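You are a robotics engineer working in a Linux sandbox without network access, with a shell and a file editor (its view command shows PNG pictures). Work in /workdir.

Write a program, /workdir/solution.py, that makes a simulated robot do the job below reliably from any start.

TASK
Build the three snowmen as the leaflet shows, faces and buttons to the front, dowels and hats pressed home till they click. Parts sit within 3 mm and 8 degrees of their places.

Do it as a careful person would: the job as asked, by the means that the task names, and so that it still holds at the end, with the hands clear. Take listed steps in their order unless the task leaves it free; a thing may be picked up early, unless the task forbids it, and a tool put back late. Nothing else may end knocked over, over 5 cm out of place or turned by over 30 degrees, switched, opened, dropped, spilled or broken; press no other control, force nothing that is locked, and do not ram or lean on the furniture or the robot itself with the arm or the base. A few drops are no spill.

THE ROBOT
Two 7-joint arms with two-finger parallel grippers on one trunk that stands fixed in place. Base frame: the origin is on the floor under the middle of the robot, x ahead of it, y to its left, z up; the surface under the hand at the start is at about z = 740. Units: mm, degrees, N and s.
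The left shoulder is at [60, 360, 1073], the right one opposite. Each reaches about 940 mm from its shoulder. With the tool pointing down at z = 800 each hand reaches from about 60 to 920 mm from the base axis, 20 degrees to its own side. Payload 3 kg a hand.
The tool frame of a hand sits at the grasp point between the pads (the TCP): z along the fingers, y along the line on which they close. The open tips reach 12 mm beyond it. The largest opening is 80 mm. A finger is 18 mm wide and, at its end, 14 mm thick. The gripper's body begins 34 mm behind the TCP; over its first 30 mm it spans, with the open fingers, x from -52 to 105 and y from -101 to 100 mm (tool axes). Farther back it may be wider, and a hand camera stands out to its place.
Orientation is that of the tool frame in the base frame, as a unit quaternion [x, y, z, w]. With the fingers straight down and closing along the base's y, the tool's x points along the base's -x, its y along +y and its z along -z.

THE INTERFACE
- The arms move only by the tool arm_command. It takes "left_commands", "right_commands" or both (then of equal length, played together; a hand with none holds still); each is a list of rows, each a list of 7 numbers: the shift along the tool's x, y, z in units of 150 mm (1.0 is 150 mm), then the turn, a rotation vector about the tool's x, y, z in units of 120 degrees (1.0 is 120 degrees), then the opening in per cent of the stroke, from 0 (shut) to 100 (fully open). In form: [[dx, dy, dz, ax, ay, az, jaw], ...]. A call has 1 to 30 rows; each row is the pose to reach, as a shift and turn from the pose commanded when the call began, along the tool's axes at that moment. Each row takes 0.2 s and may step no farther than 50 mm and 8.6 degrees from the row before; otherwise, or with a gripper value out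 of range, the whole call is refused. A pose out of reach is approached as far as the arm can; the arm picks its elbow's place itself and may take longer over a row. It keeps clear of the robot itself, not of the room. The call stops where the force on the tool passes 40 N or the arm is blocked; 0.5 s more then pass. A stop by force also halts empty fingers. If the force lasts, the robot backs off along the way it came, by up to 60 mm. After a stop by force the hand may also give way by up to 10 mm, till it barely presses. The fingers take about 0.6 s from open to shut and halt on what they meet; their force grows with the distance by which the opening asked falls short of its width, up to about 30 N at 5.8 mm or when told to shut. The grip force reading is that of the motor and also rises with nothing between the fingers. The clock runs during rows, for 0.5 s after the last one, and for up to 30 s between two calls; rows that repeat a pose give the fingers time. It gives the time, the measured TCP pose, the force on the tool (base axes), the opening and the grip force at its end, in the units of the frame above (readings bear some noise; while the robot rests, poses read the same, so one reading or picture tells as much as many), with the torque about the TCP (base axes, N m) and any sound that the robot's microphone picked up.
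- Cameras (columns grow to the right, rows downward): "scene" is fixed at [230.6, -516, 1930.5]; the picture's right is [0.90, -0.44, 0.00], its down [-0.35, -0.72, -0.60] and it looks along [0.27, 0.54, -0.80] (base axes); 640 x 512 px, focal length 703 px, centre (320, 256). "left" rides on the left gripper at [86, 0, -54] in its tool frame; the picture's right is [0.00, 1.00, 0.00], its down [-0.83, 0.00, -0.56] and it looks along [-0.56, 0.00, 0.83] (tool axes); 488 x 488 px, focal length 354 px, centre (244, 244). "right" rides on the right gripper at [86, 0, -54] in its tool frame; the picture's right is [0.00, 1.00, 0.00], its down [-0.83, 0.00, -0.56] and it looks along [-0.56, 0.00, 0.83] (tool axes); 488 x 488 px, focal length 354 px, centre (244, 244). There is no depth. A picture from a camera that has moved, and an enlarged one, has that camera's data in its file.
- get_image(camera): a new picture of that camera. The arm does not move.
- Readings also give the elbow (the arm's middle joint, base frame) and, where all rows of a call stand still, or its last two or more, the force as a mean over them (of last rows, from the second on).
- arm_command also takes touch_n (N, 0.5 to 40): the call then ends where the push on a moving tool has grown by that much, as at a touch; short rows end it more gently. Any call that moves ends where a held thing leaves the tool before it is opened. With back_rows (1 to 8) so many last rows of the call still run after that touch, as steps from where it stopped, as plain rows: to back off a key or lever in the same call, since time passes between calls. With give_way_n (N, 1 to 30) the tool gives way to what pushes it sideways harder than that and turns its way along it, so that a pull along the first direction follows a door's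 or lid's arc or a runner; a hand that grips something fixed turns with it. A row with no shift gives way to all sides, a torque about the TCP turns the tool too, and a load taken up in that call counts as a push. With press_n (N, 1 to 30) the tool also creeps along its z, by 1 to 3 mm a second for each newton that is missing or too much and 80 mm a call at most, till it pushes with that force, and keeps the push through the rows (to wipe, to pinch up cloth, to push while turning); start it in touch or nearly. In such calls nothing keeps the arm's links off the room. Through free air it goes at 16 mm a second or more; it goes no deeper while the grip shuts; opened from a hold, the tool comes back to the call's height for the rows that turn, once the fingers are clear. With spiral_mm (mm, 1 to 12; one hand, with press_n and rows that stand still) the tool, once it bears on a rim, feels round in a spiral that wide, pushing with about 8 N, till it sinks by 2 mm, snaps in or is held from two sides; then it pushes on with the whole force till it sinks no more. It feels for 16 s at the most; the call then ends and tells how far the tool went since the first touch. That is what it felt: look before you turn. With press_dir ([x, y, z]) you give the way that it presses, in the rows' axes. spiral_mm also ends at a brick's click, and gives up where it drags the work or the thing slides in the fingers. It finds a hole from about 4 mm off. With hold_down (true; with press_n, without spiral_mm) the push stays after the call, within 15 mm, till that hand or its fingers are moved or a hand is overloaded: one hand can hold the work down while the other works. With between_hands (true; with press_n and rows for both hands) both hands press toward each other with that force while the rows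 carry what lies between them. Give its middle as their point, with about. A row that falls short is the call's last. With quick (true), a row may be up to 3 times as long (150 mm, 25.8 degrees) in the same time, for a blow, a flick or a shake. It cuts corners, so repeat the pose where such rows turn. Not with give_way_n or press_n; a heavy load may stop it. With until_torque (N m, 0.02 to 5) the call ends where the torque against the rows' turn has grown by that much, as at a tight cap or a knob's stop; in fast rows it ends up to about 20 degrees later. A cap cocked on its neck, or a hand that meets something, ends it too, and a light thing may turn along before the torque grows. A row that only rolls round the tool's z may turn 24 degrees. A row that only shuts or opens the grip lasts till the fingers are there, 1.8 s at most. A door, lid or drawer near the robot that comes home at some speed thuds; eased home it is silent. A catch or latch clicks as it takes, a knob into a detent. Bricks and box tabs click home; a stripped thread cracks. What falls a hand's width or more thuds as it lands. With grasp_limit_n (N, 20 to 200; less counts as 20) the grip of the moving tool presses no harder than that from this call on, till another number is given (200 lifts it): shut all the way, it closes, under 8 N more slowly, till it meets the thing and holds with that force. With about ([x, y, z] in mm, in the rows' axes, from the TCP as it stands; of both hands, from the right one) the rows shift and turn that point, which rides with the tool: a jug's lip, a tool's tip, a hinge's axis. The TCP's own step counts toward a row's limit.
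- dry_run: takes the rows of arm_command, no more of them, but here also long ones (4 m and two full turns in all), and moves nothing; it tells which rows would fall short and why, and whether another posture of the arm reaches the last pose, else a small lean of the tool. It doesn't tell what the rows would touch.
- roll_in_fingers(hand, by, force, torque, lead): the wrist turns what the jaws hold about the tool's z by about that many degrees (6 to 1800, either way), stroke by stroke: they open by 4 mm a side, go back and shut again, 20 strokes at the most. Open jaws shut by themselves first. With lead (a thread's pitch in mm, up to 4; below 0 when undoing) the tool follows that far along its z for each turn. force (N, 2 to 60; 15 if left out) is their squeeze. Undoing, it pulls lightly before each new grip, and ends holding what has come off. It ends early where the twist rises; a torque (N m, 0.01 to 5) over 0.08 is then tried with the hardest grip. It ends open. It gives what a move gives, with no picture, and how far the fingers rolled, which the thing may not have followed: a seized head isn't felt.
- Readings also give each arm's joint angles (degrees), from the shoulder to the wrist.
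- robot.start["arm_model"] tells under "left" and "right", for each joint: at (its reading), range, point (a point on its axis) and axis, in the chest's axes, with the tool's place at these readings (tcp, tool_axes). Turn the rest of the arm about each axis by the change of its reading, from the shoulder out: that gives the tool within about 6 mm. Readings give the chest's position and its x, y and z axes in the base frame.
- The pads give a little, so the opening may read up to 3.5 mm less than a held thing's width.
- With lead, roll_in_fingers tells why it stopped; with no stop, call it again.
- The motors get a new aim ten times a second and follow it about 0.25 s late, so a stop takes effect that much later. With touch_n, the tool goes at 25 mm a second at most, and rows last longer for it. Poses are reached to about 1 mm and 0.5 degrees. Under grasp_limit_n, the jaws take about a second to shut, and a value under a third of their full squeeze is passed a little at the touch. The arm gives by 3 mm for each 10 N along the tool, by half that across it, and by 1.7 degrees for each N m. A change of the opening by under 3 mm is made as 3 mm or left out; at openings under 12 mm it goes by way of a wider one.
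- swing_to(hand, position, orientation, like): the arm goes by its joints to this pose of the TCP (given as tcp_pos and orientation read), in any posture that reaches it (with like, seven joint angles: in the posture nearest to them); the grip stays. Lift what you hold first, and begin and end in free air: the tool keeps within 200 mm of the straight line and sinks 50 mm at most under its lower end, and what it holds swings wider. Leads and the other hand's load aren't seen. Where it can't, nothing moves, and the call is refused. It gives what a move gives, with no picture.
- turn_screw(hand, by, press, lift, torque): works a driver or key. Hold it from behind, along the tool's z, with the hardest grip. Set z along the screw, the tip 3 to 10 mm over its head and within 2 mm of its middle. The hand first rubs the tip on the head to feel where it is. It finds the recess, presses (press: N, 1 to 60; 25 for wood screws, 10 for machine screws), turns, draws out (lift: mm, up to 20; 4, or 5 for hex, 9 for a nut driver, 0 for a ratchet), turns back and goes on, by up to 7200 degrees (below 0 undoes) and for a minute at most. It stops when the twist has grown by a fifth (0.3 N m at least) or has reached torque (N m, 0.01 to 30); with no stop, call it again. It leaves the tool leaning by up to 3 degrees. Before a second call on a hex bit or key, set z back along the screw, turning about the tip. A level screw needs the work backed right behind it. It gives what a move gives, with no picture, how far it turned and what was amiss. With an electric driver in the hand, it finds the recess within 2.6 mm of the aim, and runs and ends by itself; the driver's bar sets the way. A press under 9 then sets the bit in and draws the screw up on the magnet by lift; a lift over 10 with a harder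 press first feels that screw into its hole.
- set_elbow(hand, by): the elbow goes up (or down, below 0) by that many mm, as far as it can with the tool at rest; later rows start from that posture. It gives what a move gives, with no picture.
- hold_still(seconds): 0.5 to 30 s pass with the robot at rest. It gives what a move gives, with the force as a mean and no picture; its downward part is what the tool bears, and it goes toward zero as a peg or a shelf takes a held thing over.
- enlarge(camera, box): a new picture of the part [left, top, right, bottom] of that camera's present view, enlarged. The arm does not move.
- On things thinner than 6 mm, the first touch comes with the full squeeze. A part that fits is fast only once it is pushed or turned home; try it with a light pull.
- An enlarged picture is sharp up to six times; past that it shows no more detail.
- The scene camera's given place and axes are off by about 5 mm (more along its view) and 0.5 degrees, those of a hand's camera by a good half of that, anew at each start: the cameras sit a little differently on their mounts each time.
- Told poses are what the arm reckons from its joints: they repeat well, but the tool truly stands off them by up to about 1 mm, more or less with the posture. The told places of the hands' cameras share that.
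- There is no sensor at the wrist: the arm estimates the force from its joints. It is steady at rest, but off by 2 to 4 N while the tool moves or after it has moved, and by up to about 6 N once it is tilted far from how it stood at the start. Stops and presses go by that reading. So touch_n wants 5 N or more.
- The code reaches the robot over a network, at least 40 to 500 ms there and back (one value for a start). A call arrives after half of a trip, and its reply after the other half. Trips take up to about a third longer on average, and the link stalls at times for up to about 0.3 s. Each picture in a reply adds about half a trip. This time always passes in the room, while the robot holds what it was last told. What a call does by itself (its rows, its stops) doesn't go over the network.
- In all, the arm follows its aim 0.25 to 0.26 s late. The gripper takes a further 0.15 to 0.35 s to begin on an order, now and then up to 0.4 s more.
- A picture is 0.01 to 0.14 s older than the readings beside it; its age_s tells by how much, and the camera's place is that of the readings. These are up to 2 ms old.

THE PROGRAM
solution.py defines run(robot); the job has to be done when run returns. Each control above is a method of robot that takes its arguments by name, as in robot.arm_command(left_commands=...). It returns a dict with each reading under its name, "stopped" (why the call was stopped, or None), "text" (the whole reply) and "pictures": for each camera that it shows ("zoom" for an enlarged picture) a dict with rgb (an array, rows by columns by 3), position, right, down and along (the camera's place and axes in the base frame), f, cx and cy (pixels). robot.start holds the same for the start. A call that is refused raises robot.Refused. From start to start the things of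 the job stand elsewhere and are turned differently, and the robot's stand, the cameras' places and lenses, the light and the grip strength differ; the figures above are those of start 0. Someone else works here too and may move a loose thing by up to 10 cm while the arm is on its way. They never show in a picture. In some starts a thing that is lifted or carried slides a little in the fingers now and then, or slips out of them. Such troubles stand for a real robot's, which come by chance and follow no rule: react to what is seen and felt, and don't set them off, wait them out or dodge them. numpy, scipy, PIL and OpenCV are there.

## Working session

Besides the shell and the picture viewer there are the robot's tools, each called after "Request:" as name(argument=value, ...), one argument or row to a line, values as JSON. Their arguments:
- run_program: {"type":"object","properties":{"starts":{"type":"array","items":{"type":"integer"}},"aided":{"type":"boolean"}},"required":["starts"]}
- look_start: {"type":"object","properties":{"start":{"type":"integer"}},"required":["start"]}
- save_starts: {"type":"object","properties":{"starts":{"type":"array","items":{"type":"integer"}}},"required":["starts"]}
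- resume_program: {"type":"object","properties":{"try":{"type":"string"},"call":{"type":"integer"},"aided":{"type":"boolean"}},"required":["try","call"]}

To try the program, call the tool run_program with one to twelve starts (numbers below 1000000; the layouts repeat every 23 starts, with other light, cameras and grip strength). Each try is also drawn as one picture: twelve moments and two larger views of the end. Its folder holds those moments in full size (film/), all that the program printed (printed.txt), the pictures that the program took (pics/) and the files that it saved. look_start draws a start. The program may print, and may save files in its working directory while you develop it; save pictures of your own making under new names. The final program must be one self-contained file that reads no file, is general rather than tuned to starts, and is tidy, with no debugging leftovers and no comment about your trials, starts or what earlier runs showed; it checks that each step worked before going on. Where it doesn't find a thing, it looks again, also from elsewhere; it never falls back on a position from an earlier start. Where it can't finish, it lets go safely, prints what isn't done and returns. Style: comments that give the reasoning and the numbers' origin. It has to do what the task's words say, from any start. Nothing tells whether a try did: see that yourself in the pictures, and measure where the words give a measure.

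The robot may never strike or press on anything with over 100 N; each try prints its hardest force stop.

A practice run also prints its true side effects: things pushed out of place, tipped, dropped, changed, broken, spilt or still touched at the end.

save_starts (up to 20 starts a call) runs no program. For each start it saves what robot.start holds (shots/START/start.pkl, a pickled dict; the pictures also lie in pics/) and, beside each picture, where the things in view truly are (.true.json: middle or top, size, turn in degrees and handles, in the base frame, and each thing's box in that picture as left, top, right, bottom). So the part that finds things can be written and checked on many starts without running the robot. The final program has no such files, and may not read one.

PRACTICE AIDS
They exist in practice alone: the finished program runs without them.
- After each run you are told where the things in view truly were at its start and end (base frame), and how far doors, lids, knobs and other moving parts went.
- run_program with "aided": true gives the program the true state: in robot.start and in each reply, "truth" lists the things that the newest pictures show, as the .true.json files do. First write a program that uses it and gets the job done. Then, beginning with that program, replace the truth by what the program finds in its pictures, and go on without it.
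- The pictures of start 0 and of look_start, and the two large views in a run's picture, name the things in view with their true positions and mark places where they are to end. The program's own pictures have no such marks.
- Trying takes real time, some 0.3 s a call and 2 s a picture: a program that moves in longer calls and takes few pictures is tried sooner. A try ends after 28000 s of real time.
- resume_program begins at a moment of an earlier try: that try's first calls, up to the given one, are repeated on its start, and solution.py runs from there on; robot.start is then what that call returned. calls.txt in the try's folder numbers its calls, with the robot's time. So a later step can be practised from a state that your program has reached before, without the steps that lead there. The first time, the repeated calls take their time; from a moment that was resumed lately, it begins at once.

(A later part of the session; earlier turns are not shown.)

View /workdir/tmp/g.png

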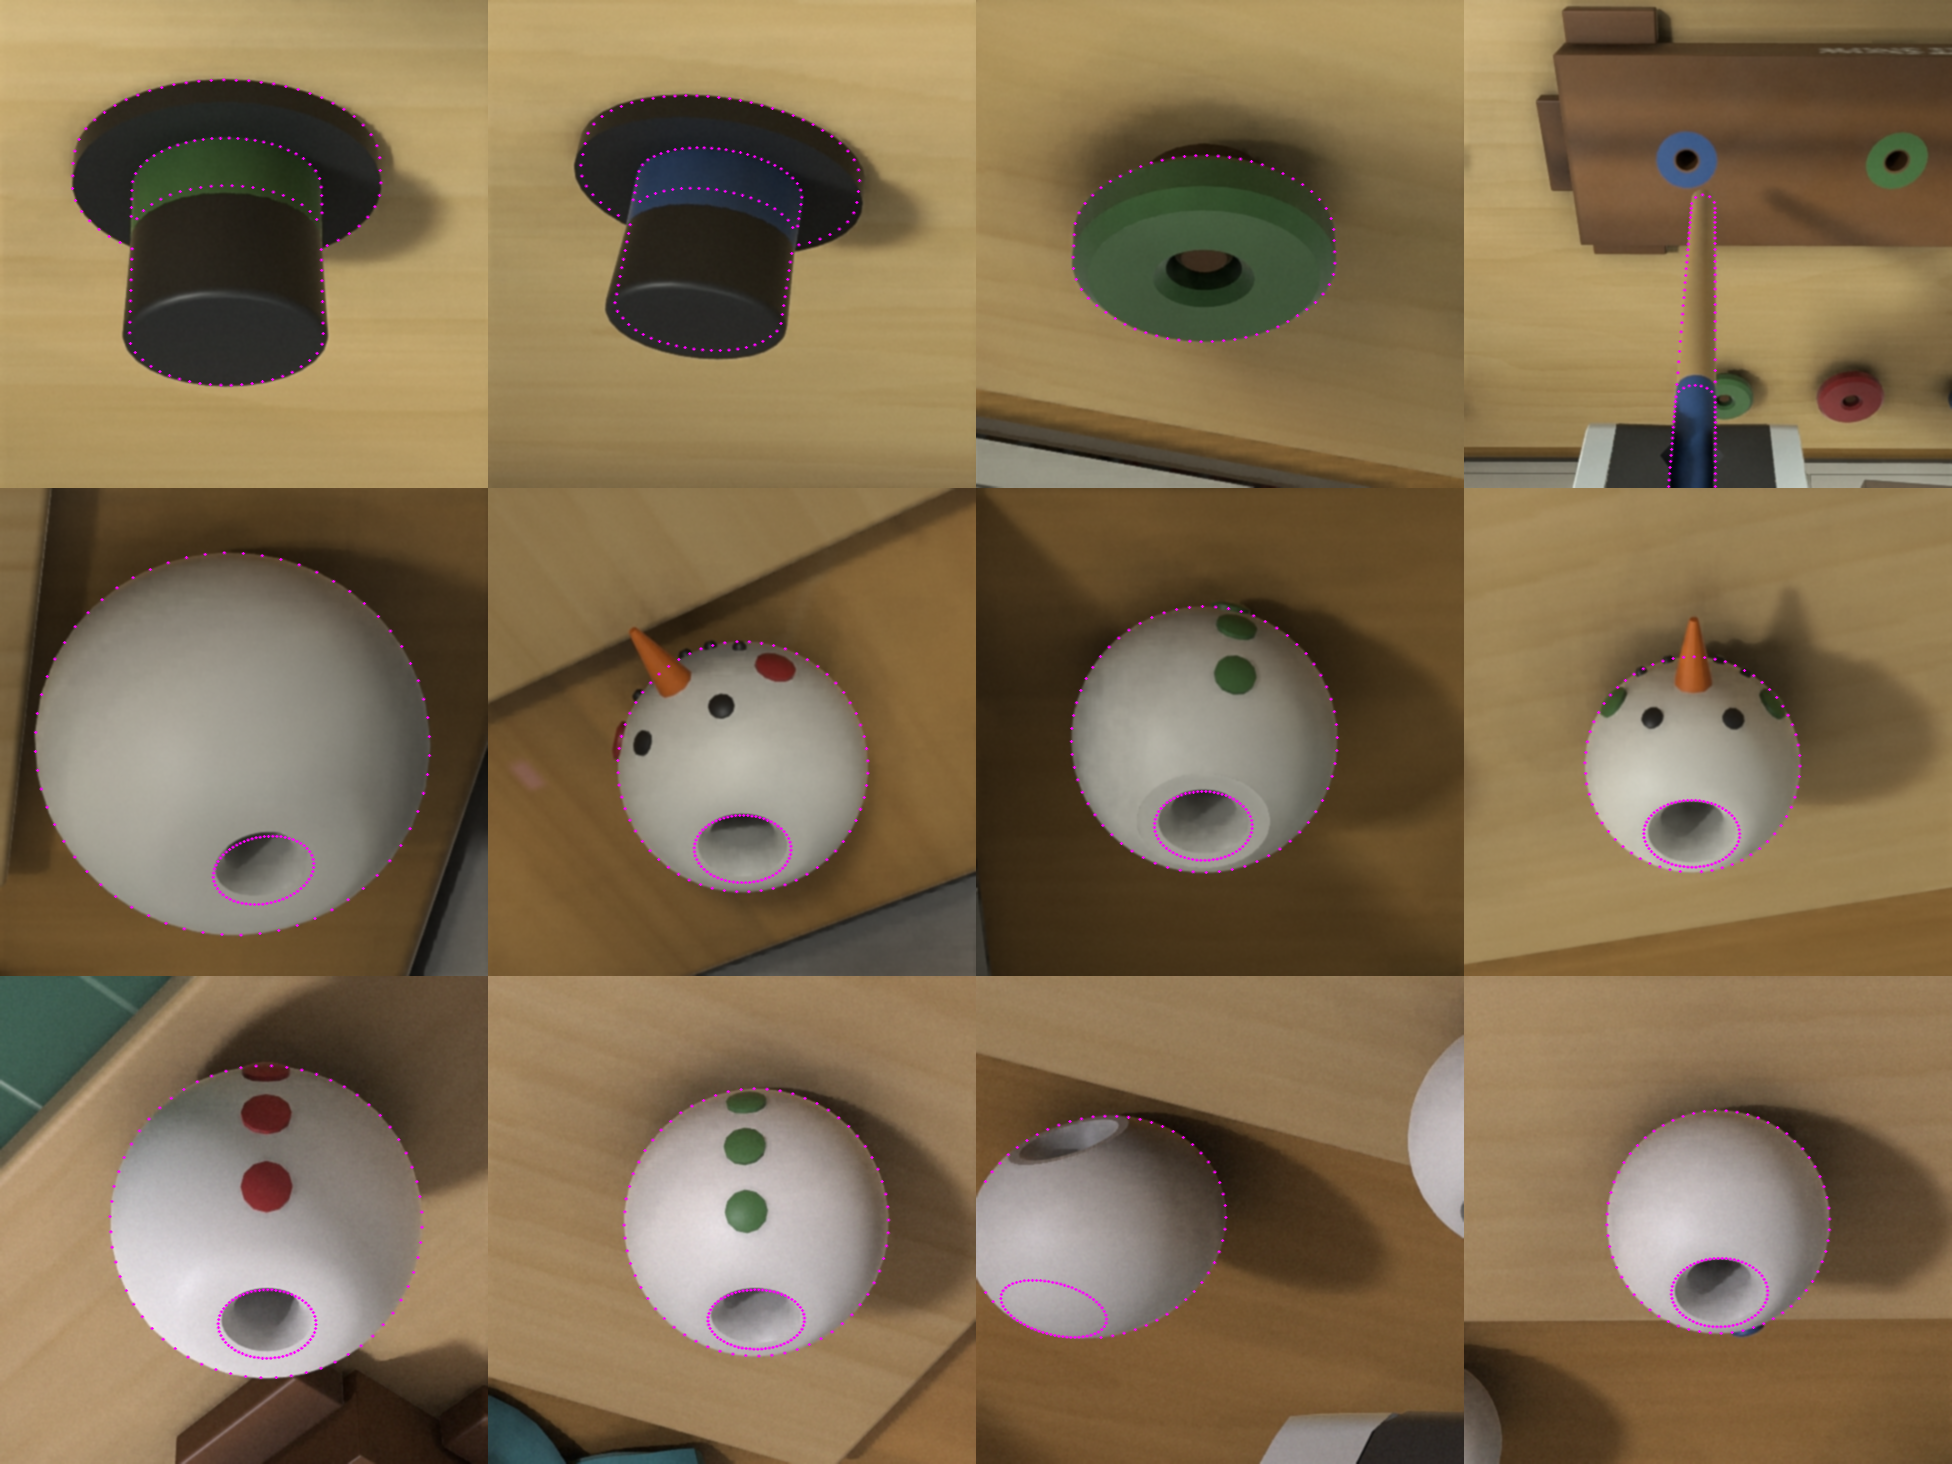

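```bash
cd /workdir && ls && wc -l src/* && cat src/00_head.py src/a_kin.py src/b_parts.py
```

```text
exp
pics
runs
shots
solution.py
src
start0
tmp
   18 src/00_head.py
   71 src/a_kin.py
  101 src/b_parts.py
  167 src/d_vision.py
  357 total
"""Builds the three bead snowmen of the leaflet.

Order (the leaflet's): dowels, balls, bellies, scarves, heads, hats, each colour on its own socket.
Every part is found in the hand cameras' pictures, taken with a grasp that a collision model shows
to be free both where the part lies and where it goes, measured again in the fingers, set in place
and checked. A part that lies the wrong way for that is first set down better on a free spot.
Units: mm, degrees, N.
"""
import cv2
import numpy as np
from scipy.optimize import least_squares
from scipy.spatial.transform import Rotation

X, Y, Z = np.eye(3)


# ---------------------------------------------------------------- geometry

def unit(v):
    v = np.asarray(v, float)
    return v / np.maximum(np.linalg.norm(v, axis=-1, keepdims=True), 1e-9)


def turn(axis, degrees):
    """Rotation matrices about an axis; takes one angle or many."""
    vector = np.asarray(degrees, float)[..., None] * unit(axis)
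    matrices = Rotation.from_rotvec(vector.reshape(-1, 3), degrees=True).as_matrix()
    return matrices.reshape(vector.shape[:-1] + (3, 3))


def turn_between(a, b):
    """Rotation vector (degrees, base axes) that takes orientation a to orientation b."""
    relative = b @ np.swapaxes(a, -1, -2)
    vector = Rotation.from_matrix(relative.reshape(-1, 3, 3)).as_rotvec(degrees=True)
    return vector.reshape(relative.shape[:-2] + (3,))


class Chain:
    """Kinematics of one arm, from the model that the robot tells. Works on many postures at once."""

    def __init__(self, model, chest_position, chest_axes):
        chest = np.array(chest_axes, float).T
        self.at = np.array(model['at'], float)
        self.low, self.high = np.array(model['range'], float).T
        self.points = np.array(model['point']) @ chest.T + chest_position
        self.axes = unit(np.array(model['axis']) @ chest.T)
        self.tcp = chest @ model['tcp'] + chest_position
        self.tool_axes = Rotation.from_matrix(chest @ np.array(model['tool_axes']).T).as_matrix()
        self.cross = np.array([np.cross(np.eye(3), axis) for axis in self.axes])

    def links(self, q):
        """Rigid motion (rotations, shifts) of each link away from the model's own posture."""
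        angle = np.radians(np.atleast_2d(q) - self.at)[..., None, None]
        local = np.eye(3) + np.sin(angle) * self.cross + (1 - np.cos(angle)) * (self.cross @ self.cross)
        R, t = np.empty_like(local), np.empty(local.shape[:3])
        last_R, last_t = np.eye(3), np.zeros(3)
        for i, point in enumerate(self.points):
            R[:, i] = last_R @ local[:, i]
            t[:, i] = last_t + last_R @ point - R[:, i] @ point
            last_R, last_t = R[:, i], t[:, i]
        return R, t

    def tool(self, q):
        R, t = self.links(q)
        return R[:, 6] @ self.tcp + t[:, 6], R[:, 6] @ self.tool_axes

    def solve(self, q, p, R, rounds=25, keep=0.0):
        """Damped least squares from postures q to tool poses (p, R), `keep` degrees inside the joint ranges.

        Returns the postures and what they miss the poses by (mm; a degree counts as 3.5 mm).
        """
        q = np.atleast_2d(q).astype(float)
        low, high = self.low + keep, self.high - keep
        for i in range(rounds + 1):
            LR, Lt = self.links(q)
            tcp = LR[:, 6] @ self.tcp + Lt[:, 6]
            error = np.hstack([p - tcp, 200 * np.radians(turn_between(LR[:, 6] @ self.tool_axes, R))])
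            miss = np.linalg.norm(error, axis=1)
            if i == rounds or miss.max() < 0.05:
                return q, miss
            axes = np.einsum('nijk,ik->nij', LR, self.axes)
            arms = tcp[:, None] - np.einsum('nijk,ik->nij', LR, self.points) - Lt
            J = np.concatenate([np.cross(axes, arms), 200 * axes], axis=2)
            for _ in range(2):
                system = np.swapaxes(J, 1, 2) @ J + 30 * np.eye(6)
                step = np.degrees(J @ np.linalg.solve(system, error[..., None]))[..., 0]
                J = J * ~((q <= low) & (step < 0) | (q >= high) & (step > 0))[..., None]
            step /= np.maximum(1, np.abs(step).max(axis=1, keepdims=True) / 25)
            q = np.clip(q + step, low, high)


# ---------------------------------------------------------------- the kit

COLOURS = ('red', 'green', 'blue')
BEADS = ('ball', 'belly', 'head')
STEPS = ('dowel', 'ball', 'belly', 'scarf', 'head', 'hat')

# Sizes of the kit's parts, measured in enlarged pictures.
SOCKET_ALONG = {'red': 85.0, 'green': -3.6, 'blue': -85.0}     # from the middle of the base, to its left
SOCKET_RING = 11.2                                             # radius of the painted ring
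SOCKET_DEPTH = 14.0
DOWEL_LENGTH = {'red': 155.0, 'green': 137.0, 'blue': 121.0}
DOWEL_RADIUS, DOWEL_PAINT = 4.0, 30.0
BEAD_DIAMETER = {'red': (55, 45, 36), 'green': (47, 38, 31), 'blue': (39, 32, 27)}
BEAD_MOUTH = 6.6                                               # radius of the countersunk hole
SCARF_RADIUS, SCARF_HEIGHT = {'red': 18.0, 'green': 15.8, 'blue': 14.0}, 8.0
HAT_SIZE = {'red': (19.3, 11.6, 26.0), 'green': (17.6, 10.6, 23.0), 'blue': (15.5, 9.0, 20.0)}  # brim, crown, height
HAT_BRIM = 3.0


def circle(radius, count):
    angle = np.arange(count) * 2 * np.pi / count
    return radius * np.column_stack([np.cos(angle), np.sin(angle), 0 * angle])


def direction(azimuth, elevation):
    a, e = np.radians(azimuth), np.radians(elevation)
    return np.stack(np.broadcast_arrays(np.cos(e) * np.cos(a), np.cos(e) * np.sin(a), np.sin(e)), axis=-1)


class Piece:
    """A convex solid of revolution of one material, from its profile of (height, radius) pairs."""

    def __init__(self, material, profile):
        self.material = material
        self.span = profile[0][0], profile[-1][0]
        self.points = np.vstack([circle(r, 40) + h * Z for h, r in profile])


class Shape:
    """One part of the kit. Its frame has z up along the hole and, for beads, x out of the face.

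    pieces: what it looks like; balls: spheres (x, y, z, radius) that stand for it in collision tests;
    low, high: its ends along z; width: what the fingers close on; marks: (material, place) of a bead's spots.
    """

    def __init__(self, kind, colour):
        self.kind, self.colour, self.name = kind, colour, f'{colour} {kind}'
        self.marks = []
        {'dowel': self.dowel, 'scarf': self.scarf, 'hat': self.hat}.get(kind, self.bead)()
        self.points = np.vstack([piece.points for piece in self.pieces])
        self.low, self.high = self.points[:, 2].min(), self.points[:, 2].max()
        self.balls = np.array(self.balls, float)
        self.reach = np.linalg.norm(self.points, axis=1).max()

    def dowel(self):
        """The origin is the middle of the painted tip."""
        r, top = DOWEL_RADIUS, DOWEL_PAINT / 2
        foot = top - DOWEL_LENGTH[self.colour]
        self.pieces = [Piece(None, [(foot, r - 1.5), (foot + 1.5, r), (-top, r)]),
                       Piece(self.colour, [(-top, r), (top - 1.5, r), (top, r - 1.5)])]
        self.balls = [(0, 0, h, r + 0.3) for h in np.linspace(foot + r, top - r + 0.5, 26)]
        self.width = 2 * r

    def scarf(self):
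        r, h = SCARF_RADIUS[self.colour], SCARF_HEIGHT / 2
        self.pieces = [Piece(self.colour, [(-h, r - 1.8), (1.8 - h, r), (h - 1.8, r), (h, r - 1.8)])]
        self.balls = [(*point, h) for point in circle(r - h, 12)]
        self.width = 2 * r

    def hat(self):
        """The origin is the middle of the crown's black upper part, where it is held."""
        brim, crown, height = HAT_SIZE[self.colour]
        band = HAT_BRIM + 0.3 * (height - HAT_BRIM)
        low = -(band + height) / 2
        self.pieces = [Piece('black', [(low, brim), (low + HAT_BRIM, brim)]),
                       Piece(self.colour, [(low + HAT_BRIM, crown + 0.2), (low + band, crown + 0.2)]),
                       Piece('black', [(low + band, crown), (low + height - 0.8, crown), (low + height, crown - 0.8)])]
        self.balls = [(*point + (low + 1.5) * Z, 2) for point in circle(brim - 1.5, 24)]
        self.balls += [(*point + (low + height - 4) * Z, 4) for point in circle(crown - 3.5, 8)]
        self.balls += [(0, 0, low + height / 2, min(crown, height / 2))]
        self.width = 2 * crown

    def bead(self):
        """A sphere about the origin, cut flat at both ends."""
        r = self.radius = BEAD_DIAMETER[self.colour][BEADS.index(self.kind)] / 2
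        low, high = -0.87 * r, min(0.92 * r, np.sqrt(r * r - BEAD_MOUTH ** 2))
        angles = np.linspace(np.arcsin(low / r), np.arcsin(high / r), 17)
        self.pieces = [Piece('white', list(zip(r * np.sin(angles), r * np.cos(angles))))]
        self.balls = [(0, 0, 0, r)]
        self.width = 2 * r
        spots = {'ball': [(0, 5.7)], 'belly': [(0, 33), (0, 6), (0, -20)], 'head': [(-46, -7), (46, -7)]}[self.kind]
        self.marks = [(self.colour, (r + 0.6) * direction(*spot)) for spot in spots]
        if self.kind == 'head':
            self.marks += [('black', (r + 0.4) * direction(side, 18)) for side in (-22, 22)]
            self.marks += [('orange', (r + 3.5) * direction(0, -2))]
            self.balls += [(r + 2, 0, 0, 3), (r + 6, 0, 0, 2), (r + 10, 0, 0, 1.5)]


SHAPES = {(kind, colour): Shape(kind, colour) for kind in STEPS for colour in COLOURS}
```

```bash
cd /workdir && cat src/d_vision.py && cat tmp/lib.py && cat exp/lib0.py exp/lib1.py && ls exp tmp runs
```

```text
# ---------------------------------------------------------------- pictures

# Tones as (log red/green, log blue/green), which shade changes little; lit and shaded samples of each.
TONES = {
    'white': [(0.04, -0.06), (0.09, -0.16), (-0.07, -0.06)],
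    'wood': [(0.18, -0.36), (0.25, -0.50), (0.33, -0.66), (0.37, -0.43), (0.47, -0.55), (0.30, -0.30)],
    'mat': [(-0.41, -0.22), (-0.48, -0.02), (-0.27, -0.16)],
    'red': [(0.55, -0.04), (0.75, -0.05), (0.95, -0.15), (0.72, -0.22)],
    'green': [(-0.28, -0.43), (-0.22, -0.65), (-0.40, -0.55), (-0.17, -0.36)],
    'blue': [(-0.30, 0.35), (-0.16, 0.20), (-0.45, 0.50)],
    'orange': [(0.60, -0.72), (0.75, -0.70), (0.72, -0.95)],
}


def sample(image, uv):
    """The image's values at pixel positions (..., 2), interpolated."""
    flat = np.ascontiguousarray(uv.reshape(-1, uv.shape[-2], 2), np.float32)
    values = cv2.remap(image, flat, None, cv2.INTER_LINEAR, borderMode=cv2.BORDER_REPLICATE)
    return values.reshape(uv.shape[:-1] + image.shape[2:])


class View:
    """A picture, its camera, and what each pixel seems to be made of."""

    def __init__(self, picture, mount=np.zeros(6), white=np.full(3, 200.0)):
        self.f = picture['f']
        self.centre = np.array([picture['cx'], picture['cy']]) - 0.5
        self.told = np.array(picture['position']), Rotation.from_matrix(
            np.column_stack([picture['right'], picture['down'], picture['along']])).as_matrix()
        self.remount(mount)
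        self.rgb = cv2.GaussianBlur(picture['rgb'].astype(np.float32), (0, 0), 0.9) * np.float32(200 / white)
        self.size = np.array(self.rgb.shape[1::-1])
        self.blocked = np.zeros(self.rgb.shape[:2], np.uint8)
        log = np.log(self.rgb + 2)
        a, b = log[..., 0] - log[..., 1], log[..., 2] - log[..., 1]
        apart = {name: np.min([(a - ta) ** 2 + (b - tb) ** 2 for ta, tb in tones], axis=0)
                 for name, tones in TONES.items()}
        nearest = np.min(list(apart.values()), axis=0)
        like = {name: np.exp((nearest - d) / 0.02) for name, d in apart.items()}
        total = sum(like.values())
        self.share = {name: value / total for name, value in like.items()}
        # Black parts read 25 to 60 where the white fingers read 200; shaded beads and wood are brighter.
        self.light = log.max(axis=2)
        dark = 1 / (1 + np.exp((self.light - np.log(62)) / 0.13))
        self.share['black'] = dark * (1 - sum(self.share[name] for name in COLOURS))

    def remount(self, mount):
        """Applies the mount's error: a shift (mm) and a turn (degrees) in the camera's own axes."""
        position, axes = self.told
        self.eye = position + axes @ mount[:3]
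        self.axes = axes @ Rotation.from_rotvec(mount[3:], degrees=True).as_matrix()

    def project(self, points):
        local = (points - self.eye) @ self.axes
        return self.centre + self.f * local[..., :2] / np.maximum(local[..., 2:], 1)

    def ray(self, uv):
        uv = (np.asarray(uv, float) - self.centre) / self.f
        return unit(np.concatenate([uv, np.ones_like(uv[..., :1])], axis=-1) @ self.axes.T)

    def at_height(self, uv, z):
        ray = self.ray(uv)
        return self.eye + ray * (z - self.eye[2]) / np.minimum(ray[..., 2:], -1e-3)

    def pixel(self, point):
        """Size of a pixel (mm) at that point."""
        return (point - self.eye) @ self.axes[:, 2] / self.f

    def shows(self, points):
        """Which points fall in the picture and not behind the robot."""
        uv = np.rint(self.project(points)).astype(int)
        inside = ((uv >= 1) & (uv < self.size - 1)).all(axis=-1)
        uv = np.clip(uv, 0, self.size - 1)
        return inside & (self.blocked[uv[..., 1], uv[..., 0]] == 0)

    def paint(self, image, points, value):
        """Fills the convex outline of the points; returns the indices of its corners."""
        uv = np.clip(self.project(points), -5000, 5000).astype(np.float32)
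        corners = cv2.convexHull(uv, returnPoints=False)[:, 0]
        cv2.fillConvexPoly(image, np.rint(uv[corners] * 8).astype(np.int32), value, shift=3)
        return corners

    def outline(self, pieces, p, R, count=64):
        """Per piece: its material, points on its visible outline, and their outward normals across the view."""
        eye = R[:, 2] @ (self.eye - p)
        pieces = sorted(pieces, key=lambda piece: -abs(eye - np.clip(eye, *piece.span)))
        labels = np.zeros_like(self.blocked)
        loops = []
        for label, piece in enumerate(pieces, 1):
            points = p + piece.points @ R.T
            corners = self.paint(labels, points, label)
            loops.append(points[np.append(corners, corners[0])])
        materials = np.array(['nothing'] + [str(piece.material) for piece in pieces])
        step = max(0.6, 1.5 * self.pixel(p))
        for label, (piece, loop) in enumerate(zip(pieces, loops), 1):
            run = np.append(0, np.cumsum(np.linalg.norm(np.diff(self.project(loop), axis=0), axis=1)))
            at = (np.arange(count)[:, None] + [0.5, 0.3, 0.7]) * run[-1] / count
            points, before, after = np.stack([np.interp(at.T, run, column) for column in loop.T], axis=-1)
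            normals = unit(np.cross(after - before, points - self.eye))
            normals *= np.sign(np.sum(normals * (points - loop.mean(axis=0))))
            sides = points + np.array([-step, step])[:, None, None] * normals
            uv = np.clip(np.rint(self.project(sides)).astype(int), 0, self.size - 1)
            inner, outer = labels[uv[..., 1], uv[..., 0]]
            keep = self.shows(sides).all(axis=0) & (inner == label) & (materials[outer] != materials[label])
            if keep.any():
                yield piece.material, points[keep], normals[keep]

    def edges(self, material, points, normals, reach):
        """How far along each normal the picture's edge lies, and how clear it is (0 to 1).

        An edge counts where the material ends; bare wood on wood has only its step in brightness.
        """
        pixel = self.pixel(points.mean(axis=0))
        reach = max(reach, 2.5 * pixel)
        step = max(0.7 * pixel, reach / 16)
        n = int(np.ceil(reach / step))
        offsets = np.arange(-n - 3, n + 4) * step
        uv = self.project(points[:, None] + offsets[:, None] * normals[:, None])
        rgb = sample(self.rgb, uv)
        slope = np.linalg.norm(rgb[:, 2:] - rgb[:, :-2], axis=2)
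        if material is None:
            wide = np.linalg.norm(rgb[:, 5:-1] - rgb[:, 1:-5], axis=2) / (rgb[:, 3:-3].mean(axis=2) + 20)
            clear = np.clip(wide / 0.2, 0, 1)
        else:
            share = sample(self.share[material], uv)
            clear = np.clip((share[:, :-6] - share[:, 6:]) / 0.5, 0, 1)
        score = clear * np.sqrt(slope[:, 2:-2]) * np.exp(-0.7 * (offsets[3:-3] / reach) ** 2)
        best, rows = score.argmax(axis=1), np.arange(len(points))
        near = slope[rows[:, None], best[:, None] + np.arange(5)]
        near = (near - near.min(axis=1, keepdims=True)) ** 2 + 1e-6
        return offsets[best + 3] + step * (near @ np.arange(-2, 3)) / near.sum(axis=1), clear[rows, best]


def fit(pieces, p, R, views, reach=4.0, slack=(50, 50, 50), slack_axes=np.eye(3), tilt_slack=0.01):
    """Moves a part from pose (p, R) till its outline lies on the pictures' edges.

    slack (mm along slack_axes) and tilt_slack (degrees) tell how far the start pose is to be trusted.
    Returns the pose and the share of the outline that the pictures bear out.
    """
    p0, axis0, support = p, R[:, 2], 0.0
    for reach in reach * np.array([1, 0.7, 0.45, 0.3, 0.2, 0.2]):
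        rows, wanted, weights, good = [], [], [], []
        for view in views:
            tolerance = max(0.3, view.pixel(p))
            for material, points, normals in view.outline(pieces, p, R):
                offsets, clear = view.edges(material, points, normals, max(reach, 0.8))
                rows.append(np.hstack([normals, np.radians(np.cross(points - p, normals))]))
                wanted.append(offsets)
                weights.append(clear ** 2 * (0.3 / tolerance) ** 2)
                good.append(clear * (np.abs(offsets) < 1.5 * tolerance))
        if sum(map(len, rows)) < 12:
            return p, R, 0.0
        rows, wanted, weights = np.vstack(rows), np.concatenate(wanted), np.concatenate(weights)
        support = np.concatenate(good).mean()
        prior = np.zeros((6, 6))
        prior[:3, :3] = slack_axes @ np.diag(np.array(slack, float) ** -2) @ slack_axes.T
        prior[3:, 3:] = np.eye(3) / tilt_slack ** 2 + 100 * np.outer(R[:, 2], R[:, 2])
        pull = prior @ np.append(p0 - p, np.degrees(np.cross(R[:, 2], axis0)))
        change = np.zeros(6)
        for scale in np.array([1, 0.5, 0.25, 0.25]) * max(reach, 0.6):
            # Errors along an outline are alike, so a point counts as one of 0.5 mm, not of 0.1 mm.
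            w = weights / (1 + ((wanted - rows @ change) / scale) ** 2) ** 2 / 0.5 ** 2
            change = np.linalg.solve(rows.T @ (w[:, None] * rows) + prior, rows.T @ (w * wanted) + pull)
        p, R = p + change[:3], Rotation.from_rotvec(change[3:], degrees=True).as_matrix() @ R
    return p, R, support
import pickle,json,sys,time,glob
for _f in sorted(glob.glob('/workdir/src/*.py')): exec(compile(open(_f).read(),_f,'exec'))
from PIL import Image
np.set_printoptions(suppress=True,precision=2,linewidth=200)
def overlay(view,items,rgb=None):
    im=np.clip(view.rgb if rgb is None else rgb,0,255).astype(np.uint8).copy()
    for pieces,p,R in items:
        for m,P,N in view.outline(pieces,p,R):
            for u in view.project(P): cv2.circle(im,tuple(np.rint(u*8).astype(int)),7,(255,0,255),-1,cv2.LINE_AA,3)
    return im
def montage(ims,n,path='/workdir/tmp/g.png',size=None):
    if size: ims=[cv2.resize(i,(size,size),interpolation=cv2.INTER_AREA) for i in ims]
    ims=list(ims)+[ims[0]*0]*(-len(ims)%n)
    Image.fromarray(np.vstack([np.hstack(ims[i:i+n]) for i in range(0,len(ims),n)])).save(path)
def truth(s):
    T={}
    for c in ['scene','left','right']:
        for t in json.load(open(f'/workdir/shots/{s}/pics/000_{c}.true.json'))['things']: T[t['name']]=t
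    return T
def start(s): return pickle.load(open(f'/workdir/shots/{s}/start.pkl','rb'))
import numpy as np, pickle
from scipy.spatial.transform import Rotation as Rot
def unit(v):
    v=np.asarray(v,float); return v/np.linalg.norm(v)
DOWN=np.diag([-1.,1,-1])
def ori(az=0,pitch=0,roll=0):
    # az: heading of the fingers' lean; pitch>0: fingers lean forward, camera on top  (camera side faces 'az')
    Z=Rot.from_euler('z',az,degrees=True).as_matrix()
    base=np.diag([1.,-1,-1])
    return Z@Rot.from_euler('x',roll,degrees=True).as_matrix()@Rot.from_euler('y',-pitch,degrees=True).as_matrix()@base
class Bot:
    def __init__(s,robot):
        s.r=robot; s.last=robot.start; s.jaw={'left':100,'right':100}; s.log=[]
    def pose(s,h):
        return np.array(s.last[h+'_tcp_pos'],float),Rot.from_quat(s.last[h+'_orientation']).as_matrix()
    def cmd(s,h,rows,**k):
        r=s.r.arm_command(**{h+'_commands':rows},**k); s.last=r
        if r['stopped']: print('STOP',r['stopped'])
        return r
    def move(s,h,p,R=None,step=40,turn=8,jaw=None,**k):
        if jaw is not None: s.jaw[h]=jaw
        while True:
            p0,R0=s.pose(h)
            R1=R0 if R is None else R
            d=R0.T@(np.asarray(p,float)-p0); w=Rot.from_matrix(R0.T@R1).as_rotvec(degrees=True)
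            n=int(max(1,np.ceil(np.linalg.norm(d)/step),np.ceil(np.linalg.norm(w)/turn)))
            rows=[[*(d*i/n/150),*(w*i/n/120),s.jaw[h]] for i in range(1,min(n,30)+1)]
            r=s.cmd(h,[[float(x) for x in row] for row in rows],**k)
            if n<=30 or r['stopped']: break
        p0,R0=s.pose(h)
        print(h,'t',r['t'],'err',np.round(p0-p,1),round(Rot.from_matrix(R0.T@R1).magnitude()*57.3,1),'q',r[h+'_joint angles'],'F',r[h+'_force'],'w',r[h+'_grip_width'],r[h+'_finger_force'])
        return r
    def pic(s,c,tag=''):
        p=s.r.get_image(camera=c)['pictures'][c]; s.keep(p,c,tag); return p
    def keep(s,p,c,tag):
        s.log.append(dict(p,cam=c,tag=tag,left=s.pose('left'),right_pose=s.pose('right'),width=(s.last['left_grip_width'],s.last['right_grip_width'])))
    def cam(s,h):
        p,R=s.pose(h)
        a=np.radians(34.2)
        return dict(position=p+R@[86,0,-54],right=R[:,1],down=R@[-np.cos(a),0,-np.sin(a)],along=R@[-np.sin(a),0,np.cos(a)],f=353.6,cx=244,cy=244)
    def zoom(s,h,P,rad,tag=''):
        c=s.cam(h); d=np.asarray(P)-c['position']; z=d@c['along']
        u=244+353.6*(d@c['right'])/z; v=244+353.6*(d@c['down'])/z; k=min(244,max(41,353.6*rad/z))
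        u=np.clip(u,k,488-k); v=np.clip(v,k,488-k)
        p=s.r.enlarge(camera=h,box=[int(u-k),int(v-k),int(u-k)+int(2*k),int(v-k)+int(2*k)])['pictures']['zoom']; s.keep(p,h,tag); return p
    def save(s):
        pickle.dump(s.log,open('log.pkl','wb'))
def look_pose(P,az,elev,dist):
    # tool pose whose camera looks at P from 'dist' away, heading az, pitched down by elev; camera side low (towards -heading)
    R=Rot.from_euler('z',az,degrees=True).as_matrix()@Rot.from_euler('y',-(55.8-elev),degrees=True).as_matrix()@DOWN
    al=R@[-0.562,0,0.827]
    return np.asarray(P)-al*dist-R@[86,0,-54],R
from scipy.spatial.transform import Rotation
def swing(b,h,p,R):
    s=b.r.start; c=Chain(s['arm_model'][h],s['chest position'],s['chest axes'])
    seeds=np.array([[a,10,e,120,0,60,w] for a in (-40,0,40) for e in (-30,0,30) for w in (-170,-90,0,90)],float)
    q,m=c.solve(seeds,np.array(p,float),R,40,keep=8)
    LR,Lt=c.links(q); el=LR[:,3]@c.points[3]+Lt[:,3]
    cost=m*10-el[:,2]+np.maximum(0,el[:,1]-380)*3+0.1*np.abs(q-b.last[h+'_joint angles']).sum(1)
    k=np.argmin(cost); t0=b.last['t']; q0=np.array(b.last[h+'_joint angles'])
    try: r=b.r.swing_to(hand=h,position=[float(x) for x in p],orientation=[float(x) for x in Rotation.from_matrix(R).as_quat()],like=[float(x) for x in q[k]])
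    except b.r.Refused as e: print('REFUSED',e,q[k].round(),m[k]); return None
    b.last=r; p0,R0=b.pose(h)
    print('swing',h,'dt',round(r['t']-t0,1),'maxdq',np.abs(q[k]-q0).max().round(),'miss',m[k].round(1),'qerr',(r[h+'_joint angles']-q[k]).round(1),'err',np.round(p0-p,1),np.linalg.norm(turn_between(R0,R)).round(2),r['stopped'] or '')
    return r
def extra(r):
    print('   >>',[l for l in r['text'].split('\n') if not l.startswith(('left_','right_','chest','t:')) and 'joints allow' not in l])
exp:
e1.py
e2.py
e3.py
lib0.py
lib1.py

runs:
003_start3
004_start3
005_start3
006_start1
006_start22
007_start0

tmp:
cal.py
col.py
g.png
g2.png
grid.py
lib.py
m0.png
m12.png
m16.png
m20.png
m4.png
m8.png
meas.py
meas2.py
meas3.py
mont.py
t1.py
t2.py
```

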